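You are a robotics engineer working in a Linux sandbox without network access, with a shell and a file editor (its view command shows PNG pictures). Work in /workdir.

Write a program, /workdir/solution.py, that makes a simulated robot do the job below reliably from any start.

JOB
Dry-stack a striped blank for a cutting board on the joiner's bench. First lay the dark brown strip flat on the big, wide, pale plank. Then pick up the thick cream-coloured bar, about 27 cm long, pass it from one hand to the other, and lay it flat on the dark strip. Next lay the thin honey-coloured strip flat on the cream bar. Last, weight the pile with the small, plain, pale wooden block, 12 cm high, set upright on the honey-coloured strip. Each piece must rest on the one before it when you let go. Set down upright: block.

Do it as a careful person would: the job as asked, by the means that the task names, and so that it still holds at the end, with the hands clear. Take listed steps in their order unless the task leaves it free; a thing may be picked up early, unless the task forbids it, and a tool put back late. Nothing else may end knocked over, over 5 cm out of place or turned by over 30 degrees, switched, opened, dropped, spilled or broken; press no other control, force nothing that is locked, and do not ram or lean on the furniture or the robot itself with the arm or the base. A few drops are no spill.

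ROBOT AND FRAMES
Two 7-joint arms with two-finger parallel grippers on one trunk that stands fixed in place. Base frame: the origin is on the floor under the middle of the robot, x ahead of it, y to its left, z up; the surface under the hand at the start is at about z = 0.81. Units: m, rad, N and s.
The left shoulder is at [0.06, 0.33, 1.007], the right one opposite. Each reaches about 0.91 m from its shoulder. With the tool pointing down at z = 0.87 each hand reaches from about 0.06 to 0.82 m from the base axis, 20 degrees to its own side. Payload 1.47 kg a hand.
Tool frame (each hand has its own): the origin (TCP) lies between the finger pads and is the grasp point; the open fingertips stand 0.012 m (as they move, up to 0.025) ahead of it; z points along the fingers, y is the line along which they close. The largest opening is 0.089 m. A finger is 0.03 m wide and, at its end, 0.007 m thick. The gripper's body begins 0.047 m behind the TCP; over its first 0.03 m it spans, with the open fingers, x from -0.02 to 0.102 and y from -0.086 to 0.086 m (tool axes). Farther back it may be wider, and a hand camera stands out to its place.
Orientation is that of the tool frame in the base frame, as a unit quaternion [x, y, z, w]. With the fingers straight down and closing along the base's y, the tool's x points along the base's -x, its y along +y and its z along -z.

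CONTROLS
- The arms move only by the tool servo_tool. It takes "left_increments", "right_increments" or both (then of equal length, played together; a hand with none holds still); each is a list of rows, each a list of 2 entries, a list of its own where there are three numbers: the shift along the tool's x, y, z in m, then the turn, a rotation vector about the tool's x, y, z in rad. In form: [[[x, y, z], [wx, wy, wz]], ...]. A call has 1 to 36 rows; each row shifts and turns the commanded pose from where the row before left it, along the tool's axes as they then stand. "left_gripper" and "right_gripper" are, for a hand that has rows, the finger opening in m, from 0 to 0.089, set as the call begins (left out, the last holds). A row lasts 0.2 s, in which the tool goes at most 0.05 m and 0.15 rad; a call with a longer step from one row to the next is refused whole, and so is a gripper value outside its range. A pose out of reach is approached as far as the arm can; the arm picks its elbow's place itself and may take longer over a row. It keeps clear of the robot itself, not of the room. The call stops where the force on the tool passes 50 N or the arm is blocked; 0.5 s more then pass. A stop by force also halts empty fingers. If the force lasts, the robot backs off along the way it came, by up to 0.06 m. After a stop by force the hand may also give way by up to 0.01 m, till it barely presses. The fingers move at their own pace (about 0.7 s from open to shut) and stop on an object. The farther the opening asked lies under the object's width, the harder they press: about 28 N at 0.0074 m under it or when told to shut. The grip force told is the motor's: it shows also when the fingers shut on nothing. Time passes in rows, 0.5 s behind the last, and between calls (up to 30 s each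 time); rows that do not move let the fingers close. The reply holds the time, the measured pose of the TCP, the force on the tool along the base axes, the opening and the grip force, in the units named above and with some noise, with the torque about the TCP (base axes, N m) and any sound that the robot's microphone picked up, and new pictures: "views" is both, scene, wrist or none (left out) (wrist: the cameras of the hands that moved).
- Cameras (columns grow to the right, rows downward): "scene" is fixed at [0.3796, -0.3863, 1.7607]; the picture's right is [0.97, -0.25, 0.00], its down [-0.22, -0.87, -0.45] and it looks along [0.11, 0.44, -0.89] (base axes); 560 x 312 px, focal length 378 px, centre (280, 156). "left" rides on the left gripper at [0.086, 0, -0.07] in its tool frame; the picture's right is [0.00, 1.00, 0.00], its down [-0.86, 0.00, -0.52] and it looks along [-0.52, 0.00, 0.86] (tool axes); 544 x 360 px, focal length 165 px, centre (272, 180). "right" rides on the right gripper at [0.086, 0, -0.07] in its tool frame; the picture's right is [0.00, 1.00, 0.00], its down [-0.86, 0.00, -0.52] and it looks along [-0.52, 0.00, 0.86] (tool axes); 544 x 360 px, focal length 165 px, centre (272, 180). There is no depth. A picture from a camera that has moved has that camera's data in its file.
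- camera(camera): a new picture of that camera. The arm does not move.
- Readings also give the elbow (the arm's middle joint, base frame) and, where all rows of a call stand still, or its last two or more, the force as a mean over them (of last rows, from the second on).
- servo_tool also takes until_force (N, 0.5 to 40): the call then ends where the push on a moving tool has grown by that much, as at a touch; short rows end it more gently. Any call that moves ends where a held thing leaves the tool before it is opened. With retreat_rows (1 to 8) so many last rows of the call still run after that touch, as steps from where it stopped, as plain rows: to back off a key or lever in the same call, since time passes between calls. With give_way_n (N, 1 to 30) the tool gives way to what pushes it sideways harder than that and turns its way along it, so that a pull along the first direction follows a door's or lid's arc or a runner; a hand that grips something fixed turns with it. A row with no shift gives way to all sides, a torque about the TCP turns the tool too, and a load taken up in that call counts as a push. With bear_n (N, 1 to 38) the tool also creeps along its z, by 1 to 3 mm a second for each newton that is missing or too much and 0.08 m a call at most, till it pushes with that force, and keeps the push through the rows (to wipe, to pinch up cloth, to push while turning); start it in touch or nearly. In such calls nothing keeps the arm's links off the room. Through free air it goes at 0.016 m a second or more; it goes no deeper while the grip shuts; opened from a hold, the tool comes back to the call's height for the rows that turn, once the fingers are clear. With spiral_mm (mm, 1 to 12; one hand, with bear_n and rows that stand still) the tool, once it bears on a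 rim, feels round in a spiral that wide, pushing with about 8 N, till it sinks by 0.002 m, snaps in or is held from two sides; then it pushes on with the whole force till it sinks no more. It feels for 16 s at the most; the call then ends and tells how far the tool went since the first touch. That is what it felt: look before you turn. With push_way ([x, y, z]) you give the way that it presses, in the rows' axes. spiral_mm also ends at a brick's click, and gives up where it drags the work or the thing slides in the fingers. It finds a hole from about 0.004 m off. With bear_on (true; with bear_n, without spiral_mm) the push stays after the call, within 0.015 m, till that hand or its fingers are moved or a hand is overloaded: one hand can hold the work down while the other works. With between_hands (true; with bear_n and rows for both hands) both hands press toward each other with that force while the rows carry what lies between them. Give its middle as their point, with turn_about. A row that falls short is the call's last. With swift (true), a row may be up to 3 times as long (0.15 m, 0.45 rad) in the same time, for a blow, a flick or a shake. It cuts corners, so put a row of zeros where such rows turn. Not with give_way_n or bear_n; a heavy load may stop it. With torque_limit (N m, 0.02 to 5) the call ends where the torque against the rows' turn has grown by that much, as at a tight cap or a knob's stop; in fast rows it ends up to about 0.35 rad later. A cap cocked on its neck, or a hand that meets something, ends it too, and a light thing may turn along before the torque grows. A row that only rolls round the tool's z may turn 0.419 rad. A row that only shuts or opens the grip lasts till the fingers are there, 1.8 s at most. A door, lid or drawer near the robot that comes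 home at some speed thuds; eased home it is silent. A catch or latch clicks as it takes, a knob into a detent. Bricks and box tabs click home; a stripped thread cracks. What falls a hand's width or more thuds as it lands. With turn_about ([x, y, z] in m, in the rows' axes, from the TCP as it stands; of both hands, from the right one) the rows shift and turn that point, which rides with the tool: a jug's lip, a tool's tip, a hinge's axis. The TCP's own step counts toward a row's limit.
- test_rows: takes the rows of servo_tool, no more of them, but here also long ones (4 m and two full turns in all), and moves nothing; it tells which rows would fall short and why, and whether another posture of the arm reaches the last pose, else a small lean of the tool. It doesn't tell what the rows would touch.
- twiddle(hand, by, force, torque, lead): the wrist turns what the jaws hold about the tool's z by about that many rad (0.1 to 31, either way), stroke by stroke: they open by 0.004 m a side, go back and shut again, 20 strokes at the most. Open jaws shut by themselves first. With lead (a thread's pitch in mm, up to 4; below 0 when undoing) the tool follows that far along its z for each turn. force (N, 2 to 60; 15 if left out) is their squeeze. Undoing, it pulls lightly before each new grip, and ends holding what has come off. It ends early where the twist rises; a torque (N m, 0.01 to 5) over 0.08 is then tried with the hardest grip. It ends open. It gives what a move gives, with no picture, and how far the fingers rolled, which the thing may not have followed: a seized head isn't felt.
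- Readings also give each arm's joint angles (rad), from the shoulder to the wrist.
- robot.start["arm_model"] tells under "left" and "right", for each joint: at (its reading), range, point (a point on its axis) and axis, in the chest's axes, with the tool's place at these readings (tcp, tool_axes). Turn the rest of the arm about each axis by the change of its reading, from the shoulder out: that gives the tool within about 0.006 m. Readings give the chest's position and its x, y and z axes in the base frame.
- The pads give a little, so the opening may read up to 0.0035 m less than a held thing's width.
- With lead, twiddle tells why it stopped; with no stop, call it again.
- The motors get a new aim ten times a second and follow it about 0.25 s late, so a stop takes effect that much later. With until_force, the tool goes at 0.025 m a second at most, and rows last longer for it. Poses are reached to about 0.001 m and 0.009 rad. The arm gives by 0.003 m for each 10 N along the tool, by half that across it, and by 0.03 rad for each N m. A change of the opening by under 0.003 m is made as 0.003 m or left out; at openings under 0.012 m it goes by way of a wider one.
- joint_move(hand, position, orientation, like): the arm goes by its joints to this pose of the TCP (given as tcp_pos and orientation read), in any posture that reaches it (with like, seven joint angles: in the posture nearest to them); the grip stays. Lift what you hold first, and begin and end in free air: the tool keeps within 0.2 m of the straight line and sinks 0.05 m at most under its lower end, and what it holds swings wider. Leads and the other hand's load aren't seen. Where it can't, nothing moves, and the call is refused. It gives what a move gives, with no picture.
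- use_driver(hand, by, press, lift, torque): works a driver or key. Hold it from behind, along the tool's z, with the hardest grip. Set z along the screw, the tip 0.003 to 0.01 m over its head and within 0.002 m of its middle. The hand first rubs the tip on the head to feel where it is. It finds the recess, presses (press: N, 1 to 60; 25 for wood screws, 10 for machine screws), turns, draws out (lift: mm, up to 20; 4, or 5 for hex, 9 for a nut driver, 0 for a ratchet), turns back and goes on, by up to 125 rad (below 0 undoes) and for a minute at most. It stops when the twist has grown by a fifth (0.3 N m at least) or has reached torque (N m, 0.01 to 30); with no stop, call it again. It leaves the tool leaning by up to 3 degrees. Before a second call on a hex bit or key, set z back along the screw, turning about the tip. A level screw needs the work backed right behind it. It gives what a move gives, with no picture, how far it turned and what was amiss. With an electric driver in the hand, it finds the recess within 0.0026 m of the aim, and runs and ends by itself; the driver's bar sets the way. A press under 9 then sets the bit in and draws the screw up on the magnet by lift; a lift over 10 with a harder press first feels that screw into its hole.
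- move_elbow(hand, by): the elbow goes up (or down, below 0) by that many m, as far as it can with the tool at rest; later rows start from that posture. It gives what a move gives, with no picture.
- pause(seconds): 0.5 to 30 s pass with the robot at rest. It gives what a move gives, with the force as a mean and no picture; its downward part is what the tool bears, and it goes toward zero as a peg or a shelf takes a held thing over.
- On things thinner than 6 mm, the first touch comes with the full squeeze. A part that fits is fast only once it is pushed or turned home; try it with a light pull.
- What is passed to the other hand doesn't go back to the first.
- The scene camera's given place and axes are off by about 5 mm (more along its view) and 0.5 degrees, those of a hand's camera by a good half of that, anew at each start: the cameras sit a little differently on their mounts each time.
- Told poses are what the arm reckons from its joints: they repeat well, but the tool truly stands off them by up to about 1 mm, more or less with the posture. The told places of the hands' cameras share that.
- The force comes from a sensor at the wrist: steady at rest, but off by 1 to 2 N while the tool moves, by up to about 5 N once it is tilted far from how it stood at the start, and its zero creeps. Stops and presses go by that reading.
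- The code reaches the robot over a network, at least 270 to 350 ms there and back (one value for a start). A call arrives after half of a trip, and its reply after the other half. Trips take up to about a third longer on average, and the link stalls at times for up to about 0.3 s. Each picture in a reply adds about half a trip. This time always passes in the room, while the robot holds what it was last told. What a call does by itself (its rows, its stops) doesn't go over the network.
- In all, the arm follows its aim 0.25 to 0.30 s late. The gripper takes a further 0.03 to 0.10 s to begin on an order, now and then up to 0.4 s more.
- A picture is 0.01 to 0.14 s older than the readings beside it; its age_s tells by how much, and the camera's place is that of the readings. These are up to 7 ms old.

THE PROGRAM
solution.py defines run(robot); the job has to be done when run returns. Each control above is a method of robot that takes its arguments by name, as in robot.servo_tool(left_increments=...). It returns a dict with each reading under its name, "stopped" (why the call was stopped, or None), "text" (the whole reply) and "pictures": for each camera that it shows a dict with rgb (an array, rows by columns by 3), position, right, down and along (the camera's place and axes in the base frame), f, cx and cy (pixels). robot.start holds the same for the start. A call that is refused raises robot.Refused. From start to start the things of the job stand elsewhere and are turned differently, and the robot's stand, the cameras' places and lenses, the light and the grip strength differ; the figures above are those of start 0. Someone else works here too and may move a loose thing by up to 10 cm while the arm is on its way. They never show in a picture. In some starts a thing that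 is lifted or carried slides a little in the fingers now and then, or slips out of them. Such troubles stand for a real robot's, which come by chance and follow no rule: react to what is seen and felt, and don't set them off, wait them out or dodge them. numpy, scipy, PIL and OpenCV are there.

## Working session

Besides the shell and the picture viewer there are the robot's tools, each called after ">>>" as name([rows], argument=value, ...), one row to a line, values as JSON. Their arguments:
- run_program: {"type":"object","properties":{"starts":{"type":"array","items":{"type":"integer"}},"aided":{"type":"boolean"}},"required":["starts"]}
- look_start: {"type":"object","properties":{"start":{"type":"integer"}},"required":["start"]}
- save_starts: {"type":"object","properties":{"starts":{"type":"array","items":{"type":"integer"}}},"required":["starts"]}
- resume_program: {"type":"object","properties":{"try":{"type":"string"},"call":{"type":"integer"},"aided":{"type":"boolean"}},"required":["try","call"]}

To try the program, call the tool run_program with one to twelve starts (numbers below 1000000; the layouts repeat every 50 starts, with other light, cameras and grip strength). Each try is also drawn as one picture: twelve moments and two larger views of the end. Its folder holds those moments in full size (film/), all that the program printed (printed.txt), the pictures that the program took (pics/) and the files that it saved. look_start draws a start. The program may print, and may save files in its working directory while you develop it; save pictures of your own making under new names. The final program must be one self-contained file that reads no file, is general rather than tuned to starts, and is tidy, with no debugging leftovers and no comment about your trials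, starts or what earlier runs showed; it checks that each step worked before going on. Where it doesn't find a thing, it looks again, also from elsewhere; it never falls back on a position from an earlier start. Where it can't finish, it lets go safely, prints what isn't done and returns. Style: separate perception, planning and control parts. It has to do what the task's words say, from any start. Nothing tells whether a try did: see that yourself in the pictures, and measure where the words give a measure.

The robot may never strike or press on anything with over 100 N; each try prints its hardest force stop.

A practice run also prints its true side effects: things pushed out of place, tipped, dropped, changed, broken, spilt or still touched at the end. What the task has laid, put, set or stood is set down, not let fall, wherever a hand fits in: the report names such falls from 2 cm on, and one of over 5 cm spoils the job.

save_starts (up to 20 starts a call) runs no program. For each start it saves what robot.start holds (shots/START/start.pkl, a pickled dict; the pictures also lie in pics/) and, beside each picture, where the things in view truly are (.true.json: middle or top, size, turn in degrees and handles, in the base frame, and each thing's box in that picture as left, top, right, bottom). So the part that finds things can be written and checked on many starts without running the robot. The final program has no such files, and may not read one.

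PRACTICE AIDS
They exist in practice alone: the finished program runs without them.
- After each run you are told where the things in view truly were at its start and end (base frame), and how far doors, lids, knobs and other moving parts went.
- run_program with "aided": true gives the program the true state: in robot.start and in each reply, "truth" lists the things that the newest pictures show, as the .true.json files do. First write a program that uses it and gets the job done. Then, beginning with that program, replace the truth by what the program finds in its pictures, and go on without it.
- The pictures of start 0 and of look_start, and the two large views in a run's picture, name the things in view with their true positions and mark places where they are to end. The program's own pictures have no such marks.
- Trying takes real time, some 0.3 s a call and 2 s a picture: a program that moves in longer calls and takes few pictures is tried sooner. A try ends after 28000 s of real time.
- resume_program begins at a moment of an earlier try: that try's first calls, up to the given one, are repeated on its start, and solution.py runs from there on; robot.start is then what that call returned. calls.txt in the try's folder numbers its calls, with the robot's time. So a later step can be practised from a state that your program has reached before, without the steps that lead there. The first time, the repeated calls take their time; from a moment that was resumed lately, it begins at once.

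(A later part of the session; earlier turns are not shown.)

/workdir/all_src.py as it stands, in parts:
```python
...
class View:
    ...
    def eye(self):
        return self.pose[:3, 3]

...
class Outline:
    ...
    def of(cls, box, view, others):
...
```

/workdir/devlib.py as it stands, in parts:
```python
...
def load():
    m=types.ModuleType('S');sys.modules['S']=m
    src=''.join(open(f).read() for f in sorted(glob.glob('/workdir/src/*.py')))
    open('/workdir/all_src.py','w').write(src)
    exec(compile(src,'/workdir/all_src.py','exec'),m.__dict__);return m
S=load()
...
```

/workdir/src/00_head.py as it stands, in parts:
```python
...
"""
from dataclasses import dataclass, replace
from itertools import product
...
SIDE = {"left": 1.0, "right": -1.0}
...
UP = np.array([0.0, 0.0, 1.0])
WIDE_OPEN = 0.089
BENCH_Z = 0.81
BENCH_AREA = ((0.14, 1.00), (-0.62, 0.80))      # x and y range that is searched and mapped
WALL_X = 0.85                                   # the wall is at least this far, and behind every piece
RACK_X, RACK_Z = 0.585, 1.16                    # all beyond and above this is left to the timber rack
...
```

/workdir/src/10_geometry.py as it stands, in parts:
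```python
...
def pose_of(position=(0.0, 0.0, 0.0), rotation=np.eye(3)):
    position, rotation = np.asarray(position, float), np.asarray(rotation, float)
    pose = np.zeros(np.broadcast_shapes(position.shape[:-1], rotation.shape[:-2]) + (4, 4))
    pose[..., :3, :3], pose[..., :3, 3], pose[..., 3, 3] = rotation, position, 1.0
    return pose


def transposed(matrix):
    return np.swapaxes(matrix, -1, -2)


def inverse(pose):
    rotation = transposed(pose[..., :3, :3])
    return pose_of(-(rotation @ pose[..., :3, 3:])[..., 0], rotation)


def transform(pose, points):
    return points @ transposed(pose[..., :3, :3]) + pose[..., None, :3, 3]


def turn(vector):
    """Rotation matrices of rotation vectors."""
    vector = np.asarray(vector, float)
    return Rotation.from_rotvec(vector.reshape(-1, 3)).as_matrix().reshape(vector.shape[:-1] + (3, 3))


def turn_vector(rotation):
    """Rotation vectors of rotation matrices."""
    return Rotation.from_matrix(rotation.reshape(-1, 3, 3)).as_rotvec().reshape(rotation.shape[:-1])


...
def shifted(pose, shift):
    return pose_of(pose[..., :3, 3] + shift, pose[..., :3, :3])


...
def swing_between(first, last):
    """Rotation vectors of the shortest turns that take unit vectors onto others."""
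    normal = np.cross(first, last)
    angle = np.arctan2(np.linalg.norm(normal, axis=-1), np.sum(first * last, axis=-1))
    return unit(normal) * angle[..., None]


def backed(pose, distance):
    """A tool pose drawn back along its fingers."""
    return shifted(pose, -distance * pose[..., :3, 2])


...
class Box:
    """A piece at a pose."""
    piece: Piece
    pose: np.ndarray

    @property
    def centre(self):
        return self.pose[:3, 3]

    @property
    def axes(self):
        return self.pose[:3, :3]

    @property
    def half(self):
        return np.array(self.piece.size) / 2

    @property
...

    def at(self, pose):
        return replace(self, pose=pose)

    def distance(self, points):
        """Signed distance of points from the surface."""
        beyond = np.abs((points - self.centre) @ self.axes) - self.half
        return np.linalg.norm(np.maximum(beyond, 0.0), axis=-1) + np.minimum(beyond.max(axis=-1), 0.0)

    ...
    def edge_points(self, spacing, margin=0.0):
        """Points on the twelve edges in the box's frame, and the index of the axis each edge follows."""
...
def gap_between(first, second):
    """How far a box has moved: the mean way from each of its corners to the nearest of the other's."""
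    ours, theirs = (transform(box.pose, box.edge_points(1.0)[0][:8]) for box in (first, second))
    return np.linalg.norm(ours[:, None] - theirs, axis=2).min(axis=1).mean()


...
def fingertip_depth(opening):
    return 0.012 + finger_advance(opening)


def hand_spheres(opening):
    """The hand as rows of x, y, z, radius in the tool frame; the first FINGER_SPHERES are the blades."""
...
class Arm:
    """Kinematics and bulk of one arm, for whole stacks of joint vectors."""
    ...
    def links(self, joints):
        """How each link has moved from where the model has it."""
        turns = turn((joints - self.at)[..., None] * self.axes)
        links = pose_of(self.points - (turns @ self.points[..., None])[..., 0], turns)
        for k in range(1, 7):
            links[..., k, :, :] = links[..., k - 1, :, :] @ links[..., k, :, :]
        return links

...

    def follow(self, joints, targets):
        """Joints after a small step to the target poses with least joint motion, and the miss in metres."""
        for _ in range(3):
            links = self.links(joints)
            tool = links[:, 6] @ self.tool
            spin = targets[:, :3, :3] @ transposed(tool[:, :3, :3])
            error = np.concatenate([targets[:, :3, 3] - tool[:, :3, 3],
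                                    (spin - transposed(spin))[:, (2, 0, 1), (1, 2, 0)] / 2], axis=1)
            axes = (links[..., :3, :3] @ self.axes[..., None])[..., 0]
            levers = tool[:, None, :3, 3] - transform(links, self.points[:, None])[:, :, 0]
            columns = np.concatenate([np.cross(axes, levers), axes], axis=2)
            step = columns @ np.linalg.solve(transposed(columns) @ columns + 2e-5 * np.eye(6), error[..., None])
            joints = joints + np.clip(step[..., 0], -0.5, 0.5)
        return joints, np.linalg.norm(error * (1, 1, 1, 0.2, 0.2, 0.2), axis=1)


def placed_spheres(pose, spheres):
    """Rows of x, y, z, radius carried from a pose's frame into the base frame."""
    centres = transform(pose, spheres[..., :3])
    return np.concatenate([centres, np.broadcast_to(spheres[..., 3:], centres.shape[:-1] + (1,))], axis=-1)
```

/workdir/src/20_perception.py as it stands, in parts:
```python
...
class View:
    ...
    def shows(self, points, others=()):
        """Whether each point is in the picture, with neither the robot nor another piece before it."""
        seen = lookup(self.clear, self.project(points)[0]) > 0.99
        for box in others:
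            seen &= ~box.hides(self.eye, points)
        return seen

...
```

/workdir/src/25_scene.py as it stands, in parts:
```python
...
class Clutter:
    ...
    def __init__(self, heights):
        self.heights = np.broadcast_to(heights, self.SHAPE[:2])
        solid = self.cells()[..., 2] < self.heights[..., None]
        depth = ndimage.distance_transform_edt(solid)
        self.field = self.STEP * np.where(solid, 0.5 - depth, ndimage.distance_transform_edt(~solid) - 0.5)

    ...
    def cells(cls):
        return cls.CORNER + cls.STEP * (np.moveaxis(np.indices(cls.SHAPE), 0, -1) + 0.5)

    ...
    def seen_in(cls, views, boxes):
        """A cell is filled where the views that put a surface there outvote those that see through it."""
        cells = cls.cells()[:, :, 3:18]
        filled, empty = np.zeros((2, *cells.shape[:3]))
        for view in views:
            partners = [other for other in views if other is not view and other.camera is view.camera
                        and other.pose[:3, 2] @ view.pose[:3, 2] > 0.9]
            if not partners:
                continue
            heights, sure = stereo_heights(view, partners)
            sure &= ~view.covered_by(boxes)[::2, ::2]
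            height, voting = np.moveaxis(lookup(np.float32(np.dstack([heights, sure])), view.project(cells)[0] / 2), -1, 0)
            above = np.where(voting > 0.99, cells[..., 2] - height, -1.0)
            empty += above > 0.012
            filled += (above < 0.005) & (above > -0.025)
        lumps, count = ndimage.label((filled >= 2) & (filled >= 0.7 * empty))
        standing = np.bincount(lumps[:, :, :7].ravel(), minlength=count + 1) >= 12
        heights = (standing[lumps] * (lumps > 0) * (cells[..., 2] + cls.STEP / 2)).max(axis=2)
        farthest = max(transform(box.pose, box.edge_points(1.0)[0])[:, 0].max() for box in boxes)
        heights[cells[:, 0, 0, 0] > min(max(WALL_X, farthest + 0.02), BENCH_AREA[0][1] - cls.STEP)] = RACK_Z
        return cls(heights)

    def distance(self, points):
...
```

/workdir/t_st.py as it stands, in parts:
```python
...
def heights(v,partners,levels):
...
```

View /workdir/v/a.png

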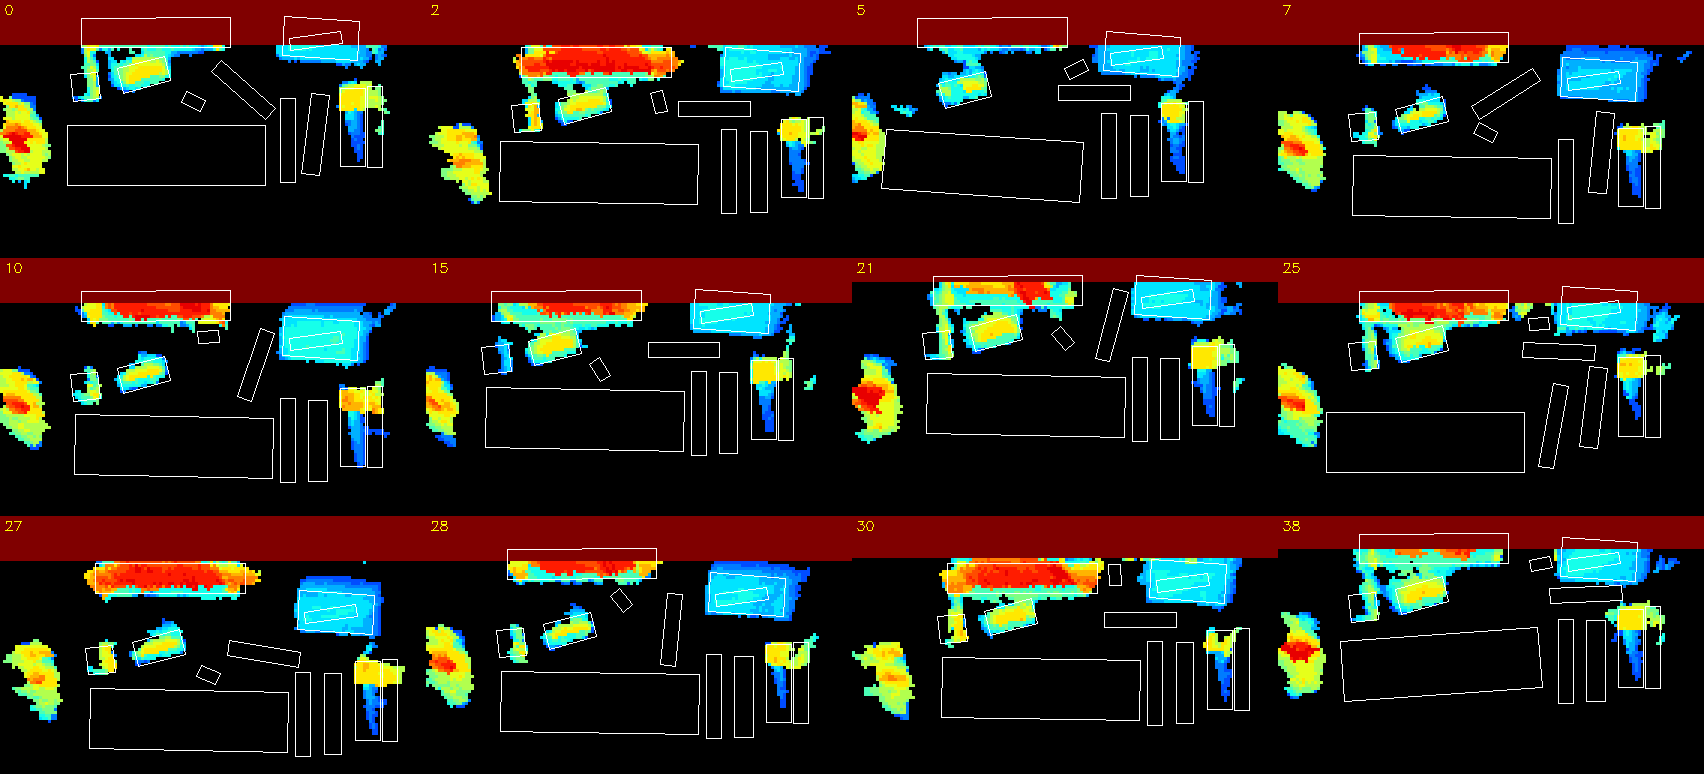

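```bash
cd /workdir && python3 - <<'E'
s=open('src/25_scene.py').read()
s=s.replace('''        heights = (standing[lumps] * (lumps > 0) * (cells[..., 2] + cls.STEP / 2)).max(axis=2)
        farthest = max(transform(box.pose, box.edge_points(1.0)[0])[:, 0].max() for box in boxes)
        heights[cells[:, 0, 0, 0] > min(max(WALL_X, farthest + 0.02), BENCH_AREA[0][1] - cls.STEP)] = RACK_Z
        return cls(heights)
''','''        return cls((standing[lumps] * (lumps > 0) * (cells[..., 2] + cls.STEP / 2)).max(axis=2))
''')
s=s.replace('''        solid = self.cells()[..., 2] < self.heights[..., None]
''','''        solid = self.cells()[..., 2] < self.heights[..., None]
        solid[0, 0, 0] = True
''')
open('src/25_scene.py','w').write(s)
s=open('src/10_geometry.py').read()
s=s.replace('''    def at(self, pose):''','''    @property
    def corners(self):
        return transform(self.pose, self.half * list(product((-1, 1), repeat=3)))

    def at(self, pose):''')
s=s.replace('''    ours, theirs = (transform(box.pose, box.edge_points(1.0)[0][:8]) for box in (first, second))
    return np.linalg.norm(ours[:, None] - theirs, axis=2).min(axis=1).mean()''','''    return np.linalg.norm(first.corners[:, None] - second.corners, axis=2).min(axis=1).mean()''')
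s=s.replace('''        beyond = np.abs((points - self.centre) @ self.axes) - self.half
        return np.linalg.norm(np.maximum(beyond, 0.0), axis=-1) + np.minimum(beyond.max(axis=-1), 0.0)''','''        beyond = np.abs(np.tensordot(self.axes, points - self.centre, (0, -1))).T - self.half
        x, y, z = beyond.T
        outside = np.sqrt(np.maximum(x, 0.0) ** 2 + np.maximum(y, 0.0) ** 2 + np.maximum(z, 0.0) ** 2)
        return outside + np.minimum(np.maximum(np.maximum(x, y), z), 0.0)''')
open('src/10_geometry.py','w').write(s)
E
cat > src/30_planning.py <<'E'
# ======================================================================================
# Planning. Many ways to make a move are rehearsed on a model of the arm; the cheapest is taken.
# A cost near 1 means "close to something"; beyond HOPELESS a move is not made.
# ======================================================================================

HOPELESS = 25.0
STAND_OFF = 0.12            # the hand looks at a piece from this far back along its fingers
LIFT = 0.035
HOVER = 0.018               # a piece waits this far over its place for a last look
ROUTES = list(product((np.inf, 0.47), (0.0, 0.06, 0.13), (0, 1)))   # draw back to x, rise by, turn the long way


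class Room:
    """What one arm has to keep clear of."""

    def __init__(self, clutter, boxes, robot_spheres):
        self.clutter, self.boxes, self.robot_spheres = clutter, list(boxes), np.array(robot_spheres)
        self.wall = max([WALL_X, *(box.corners[:, 0].max() + 0.02 for box in self.boxes)])

    def without(self, piece):
        room = copy(self)
        room.boxes = [box for box in self.boxes if box.piece is not piece]
        return room

    def crowding(self, spheres, margin):
        """Cost of each set of spheres. A sphere wants room by its size, and `margin` at the least."""
        points, radii = spheres[..., :3], spheres[..., 3]
        x, z = points[..., 0], points[..., 2]
        solid = np.minimum(z - BENCH_Z, np.hypot(np.maximum(RACK_X - x, 0.0), np.maximum(RACK_Z - z, 0.0)) + 0.015)
        for box in self.boxes:
            solid = np.minimum(solid, box.distance(points))
        tight = 1 - (solid - radii) / np.clip(0.6 * radii, margin, 0.03)
        flat = np.float32(points.reshape(-1, 3))
        own = np.full(len(flat), np.inf)
        for *centre, radius in np.float32(self.robot_spheres):
            own = np.minimum(own, np.sqrt(((flat - centre) ** 2) @ np.ones(3, np.float32)) - radius)
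        tight = np.maximum(tight, 1 - (own.reshape(x.shape) - radii) / 0.02).max(axis=-1, initial=0.0)
        near = (1 - (np.minimum(self.clutter.distance(points), self.wall - x) - radii) / 0.03).max(axis=-1, initial=0.0)
        return 2 * tight ** 2 + 30 * np.maximum(tight - 1, 0.0) + 1.5 * near ** 3


def blend(starts, goals, turning, axis, long_way):
    """Rotations from starts to goals: the tool turns about `axis`, its own, while that axis swings over."""
    swing = swing_between((starts @ axis[..., None])[..., 0], (goals @ axis[..., None])[..., 0])
    twist = np.sum(turn_vector(transposed(starts) @ turn(-swing) @ goals) * axis, axis=-1)
    twist = (twist - long_way * 2 * np.pi * np.sign(twist))[:, None] * axis
    return turn(turning[:, None] * swing[:, None]) @ starts[:, None] @ turn(turning[:, None] * twist[:, None])


def straight_paths(starts, goals, steps=4):
    shares = np.linspace(0.0, 1.0, steps + 1)
    turns = turn_vector(transposed(starts[:, :3, :3]) @ goals[:, :3, :3])
    return pose_of(starts[:, None, :3, 3] + shares[:, None] * (goals - starts)[:, None, :3, 3],
                   starts[:, None, :3, :3] @ turn(shares[:, None] * turns[:, None]))


def route_paths(starts, goals, axis, routes):
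    """Paths in three legs: out and up, across while turning, in and down."""
    limit, rise, long_way = routes.T
    ends = np.stack([starts[:, :3, 3], goals[:, :3, 3]], axis=1)
    vias = ends.copy()
    vias[..., 0] = np.minimum(ends[..., 0], limit[:, None])
    vias[..., 2] = np.maximum(ends[..., 2], (ends[..., 2].min(axis=1) + rise)[:, None])
    marks, steps = (0, 3, 19, 22), np.arange(23)
    weights = np.column_stack([np.interp(steps, marks, row) for row in np.eye(4)])
    return pose_of(weights @ np.stack([ends[:, 0], vias[:, 0], vias[:, 1], ends[:, 1]], axis=1),
                   blend(starts[:, :3, :3], goals[:, :3, :3], np.interp(steps, marks, (0, 0, 1, 1)), axis, long_way))


class Rehearsal:
    """Many imagined copies of one arm, each making its own moves and summing their cost."""

    def __init__(self, arm, joints, pose, costs):
        self.arm, self.costs = arm, np.array(costs, float)
        self.joints = np.broadcast_to(joints, (len(costs), 7))
        self.poses = np.broadcast_to(pose, (len(costs), 4, 4))

    def take(self, index):
        return Rehearsal(self.arm, self.joints[index], self.poses[index], self.costs[index])

    def along(self, paths, room, bulk, margin):
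        """Follow the paths; `bulk` has for each copy the spheres of hand and load in the tool frame."""
        joints, strain = np.repeat(self.joints[:, None], paths.shape[1], axis=1), np.zeros(len(paths))
        for step in range(1, paths.shape[1]):
            live = self.costs + strain < HOPELESS
            joints[:, step] = joints[:, step - 1]
            if live.any():
                joints[live, step], miss = self.arm.follow(joints[live, step], paths[live, step])
                strain[live] = np.maximum(strain[live], self.arm.strain(joints[live, step]) + 100 * (miss > 0.002))
        self.costs = (self.costs + strain + 0.03 * np.abs(np.diff(joints, axis=1)).sum(axis=(1, 2))
                      + 0.5 * np.linalg.norm(np.diff(paths[..., :3, 3], axis=1), axis=2).sum(axis=1))
        live = self.costs < HOPELESS
        if live.any():
            spheres = np.concatenate([placed_spheres(paths[live, 1:], bulk[live, None]),
                                      self.arm.spheres(joints[live, 1:])], axis=2)
            crowding = room.crowding(spheres, margin)
            self.costs[live] += 0.7 * crowding.max(axis=1) + 0.3 * crowding.mean(axis=1)
        self.joints, self.poses = joints[:, -1], paths[:, -1]

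    def straight(self, goals, room, bulk, margin=0.003):
        self.along(straight_paths(self.poses, goals), room, bulk, margin)

    def travel(self, goals, room, bulk, axis=UP):
        """Go to the goals, each by the best of the ROUTES. Gives the paths."""
        count = len(goals)
        index = np.repeat(np.arange(count), len(ROUTES))
        trials = self.take(index)
        paths = route_paths(trials.poses, goals[index], np.broadcast_to(axis, (count, 3))[index],
                            np.tile(ROUTES, (count, 1)))
        trials.along(paths, room, bulk[index], 0.018)
        best = trials.costs.reshape(count, -1).argmin(axis=1) + len(ROUTES) * np.arange(count)
        self.joints, self.poses, self.costs = trials.joints[best], trials.poses[best], trials.costs[best]
        return paths[best]


@dataclass(frozen=True, eq=False)
class Grasp:
    """A way to take a piece: the tool's pose in the piece's frame, the width it shuts on, the opening before."""
    pose: np.ndarray
    width: float
    opening: float
    cost: float = 0.0

    def bulk(self, piece):
        """Spheres of the shut hand and of the piece in it, in the tool frame."""
        points = transform(inverse(self.pose), Box(piece, np.eye(4)).edge_points(0.035)[0])
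        return np.concatenate([hand_spheres(self.width), np.pad(points, ((0, 0), (0, 1)))])


@dataclass(frozen=True, eq=False)
class Spot:
    """Where a piece is to end, and a pose beside and over that from which its support shows."""
    target: np.ndarray
    beside: np.ndarray


def grasp_options(box):
    """Grasps across each narrow level side, anywhere along the piece, at any lean, with the camera either way."""
    up = np.eye(3)[box.vertical] * np.sign(box.axes[2, box.vertical])
    tall = box.half[box.vertical] > 0.04
    for closing in (0, 1):
        width = 2 * box.half[closing]
        if closing == box.vertical or width > WIDE_OPEN - 0.015:
            continue
        across = np.eye(3)[closing]
        along = np.cross(across, up)
        length, height = np.abs(along) @ box.half, box.half[box.vertical]
        offsets = [offset for offset in (0.0, 0.02, 0.035, 0.05, 0.065, 0.085) if offset < length - 0.03]
        leans = np.radians([0, 15, 30, 42, 54, 66, 78] if tall else [0, 12, 24, 34, 44, 52])
        for offset, lean, facing, slack in product({*offsets, *-np.array(offsets)}, {*leans, *-leans},
                                                   (1, -1), (0.011, 0.019, 0.034)):
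            fingers = np.sin(lean) * along - np.cos(lean) * up
            lowest = 0.0025 - height + fingertip_depth(width) * np.cos(lean) + 0.015 * abs(np.sin(lean))
            position = offset * along + max(lowest, height - 0.033) * up
            if tall:
                position -= fingers * max(0.0, np.abs(fingers) @ box.half + fingers @ position - 0.032)
            rotation = np.column_stack([np.cross(facing * across, fingers), facing * across, fingers])
            opening = min(width + slack, WIDE_OPEN)
            cost = (offset / 0.06) ** 2 + 0.35 * lean ** 2 + 0.006 / (opening - width)
            yield Grasp(pose_of(position, rotation), width, opening, cost)


def spots_on(support, piece, shift=0.0):
    """The ways to set a piece on the middle of a support, or `shift` along it, their lengths in line."""
    axes = support.level_axes * np.sign(support.axes[2, 2]) ** np.array([0, 1, 1])
    centre = (support.centre + shift * axes[:, 0]) * (1, 1, 0) + (support.top + piece.size[2] / 2) * UP
    targets = [pose_of(centre, axes * flips) for flips in ((1, 1, 1), (-1, -1, 1), (1, -1, -1), (-1, 1, -1))]
    return [Spot(target, shifted(target, side * 0.08 * axes[:, 1] + 0.045 * UP)) for target in targets for side in (1, -1)]


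def intrusion(grasp, spot, hand):
    """How far a hand that offers a piece at this spot reaches into the other hand's half of it."""
    spheres = placed_spheres(grasp.pose, hand_spheres(grasp.opening))
    towards_other = -SIDE[hand] * np.sign(spot.target[1, 0])
    return max(0.0, (towards_other * spheres[:, 0] + spheres[:, 3]).max() + 0.012)


def rehearse_put(rehearsal, room, piece, grasps, spots, offer=False):
    """Carry the pieces beside their spots and, unless they are to be offered, set them down. Gives the paths."""
    poses = np.array([grasp.pose for grasp in grasps])
    loaded = np.array([grasp.bulk(piece) for grasp in grasps])
    empty = np.array([hand_spheres(grasp.opening) for grasp in grasps])
    paths = rehearsal.travel(np.array([spot.beside for spot in spots]) @ poses, room, loaded, axis=poses[:, 2, :3])
    if not offer:
        targets = np.array([spot.target for spot in spots]) @ poses
        rehearsal.straight(shifted(targets, HOVER * UP), room, loaded, margin=0.008)
        rehearsal.straight(targets, room, empty)
    rehearsal.straight(backed(rehearsal.poses, STAND_OFF), room, empty)
    return paths


@dataclass(frozen=True, eq=False)
class Plan:
    """A rehearsed move: its cost, its first path, and the grasp and spot that it was rehearsed with."""
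    cost: float
    path: np.ndarray = None
    grasp: Grasp = None
    spot: Spot = None


def plan_travel(start, room, goal, opening):
    rehearsal = start.take([0])
    path, = rehearsal.travel(goal[None], room, hand_spheres(opening)[None])
    return Plan(rehearsal.costs[0], path)


def plan_put(start, room, piece, grasp, spots, offer=False):
    rehearsal = start.take([0] * len(spots))
    paths = rehearse_put(rehearsal, room, piece, [grasp] * len(spots), spots, offer)
    best = rehearsal.costs.argmin()
    return Plan(rehearsal.costs[best], paths[best], grasp, spots[best])


def plan_pick(start, hand, room, later_room, box, spots, offer=False, lift=LIFT):
    """The best grasp for taking a piece to one of the spots, and the path to where the hand looks at it."""
    def at_a_glance(poses, room, bulk):
        wrists = np.linalg.norm(backed(poses, 0.27)[:, :3, 3] - start.arm.shoulder, axis=1)
        return room.crowding(placed_spheres(poses, bulk), 0.003) + 100 * ((wrists > 0.76) | (wrists < 0.15))

    grasps = list(grasp_options(box))
    poses = np.array([grasp.pose for grasp in grasps])
    bulk = np.array([hand_spheres(grasp.opening) for grasp in grasps])
    guess = (np.array([grasp.cost for grasp in grasps]) + at_a_glance(box.pose @ poses, room, bulk)
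             + at_a_glance(backed(box.pose @ poses, STAND_OFF), room, bulk))
    guesses = guess[:, None] + np.column_stack(
        [at_a_glance((spot.beside if offer else spot.target) @ poses, later_room, bulk) for spot in spots])
    if offer:
        guesses += [[2000 * intrusion(grasp, spot, hand) for spot in spots] for grasp in grasps]
    by_opening = guesses.reshape(-1, 3, len(spots))
    by_opening[by_opening > by_opening.min(axis=1, keepdims=True)] = np.inf

    best = Plan(HOPELESS)
    for batch in np.array_split(np.argsort(guesses, axis=None), guesses.size // 16):
        if guesses.flat[batch[0]] > best.cost - 2.5:
            break
        which, where = np.unravel_index(batch, guesses.shape)
        rehearsal = start.take([0] * len(batch))
        rehearsal.costs += [grasps[k].cost + 100 * (guess > HOPELESS) for k, guess in zip(which, guesses.flat[batch])]
        paths = rehearsal.travel(backed(box.pose @ poses[which], STAND_OFF), room, bulk[which])
        rehearsal.straight(box.pose @ poses[which], room, bulk[which])
        rehearsal.straight(shifted(rehearsal.poses, lift * UP), later_room, bulk[which])
        rehearse_put(rehearsal, later_room, box.piece, [grasps[k] for k in which], [spots[k] for k in where], offer)
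        k = rehearsal.costs.argmin()
        if rehearsal.costs[k] < best.cost:
            best = Plan(rehearsal.costs[k], paths[k], grasps[which[k]], spots[where[k]])
    return best


E
python3 - <<'E'
s=open('src/10_geometry.py').read()
s=s.replace('''    def follow(self, joints, targets):''','''    def strain(self, joints):
        """Cost of standing near a joint's end or with the arm nearly stretched out."""
        play = np.minimum(joints - self.limits[:, 0], self.limits[:, 1] - joints).min(axis=1)
        return 2 * np.maximum(1 - play / 0.25, 0.0) ** 2 + 100 * (play < 0.02) + 8 * np.maximum(0.75 - joints[:, 3], 0.0)

    def follow(self, joints, targets):''')
open('src/10_geometry.py','w').write(s)
s=open('src/00_head.py').read()
s=s.replace('from dataclasses','from copy import copy\nfrom dataclasses')
open('src/00_head.py','w').write(s)
E
python3 - <<'E'
from devlib import *
st=pickle.load(open('shots/0/start.pkl','rb'))
a=S.Arm('left',st);print(a.limits)
for q4 in (0,0.2,0.4,0.6,0.8,1,1.5,2,2.5,2.8,3.0):
    q=np.array([0,0,0,q4,0,0,0.]);L=a.links(q);print(q4,np.linalg.norm(S.transform(L[4],a.points[5][None])[0]-a.points[1]).round(3),end='; ')
print(a.points,S.transform(S.inverse(a.tool),a.points))
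E
```

```text
[[-3.05433  3.05433]
 [-2.02458  2.05949]
 [-3.05433  3.05433]
 [-0.05236  3.15905]
 [-3.05433  3.05433]
 [-1.65806  3.10669]
 [-3.05433  3.05433]]
0 0.636; 0.2 0.646; 0.4 0.649; 0.6 0.646; 0.8 0.636; 1 0.62; 1.5 0.554; 2 0.454; 2.5 0.326; 2.8 0.24; 3.0 0.181; [[ 0.060266    0.330088    1.0069    ]
 [ 0.060266    0.330088    1.0069    ]
 [-0.0071152   0.42410148  1.2761    ]
 [ 0.03237914  0.39579358  1.2959    ]
 [ 0.30873664  0.1832383   1.3381    ]
 [ 0.30873664  0.1832383   1.3381    ]
 [ 0.36772708  0.1354265   1.2411    ]] [[ 3.07519469e-01  1.94527032e-01  8.44972818e-02]
 [ 3.07519469e-01  1.94527032e-01  8.44972818e-02]
 [ 3.74928878e-01  2.88654884e-01 -1.84655686e-01]
 [ 3.35426047e-01  2.60368737e-01 -2.04469833e-01]
 [ 5.90047882e-02  4.79174957e-02 -2.46776071e-01]
 [ 5.90047882e-02  4.79174957e-02 -2.46776071e-01]
 [ 3.74499926e-09  7.48999903e-05 -1.49799981e-01]]
```

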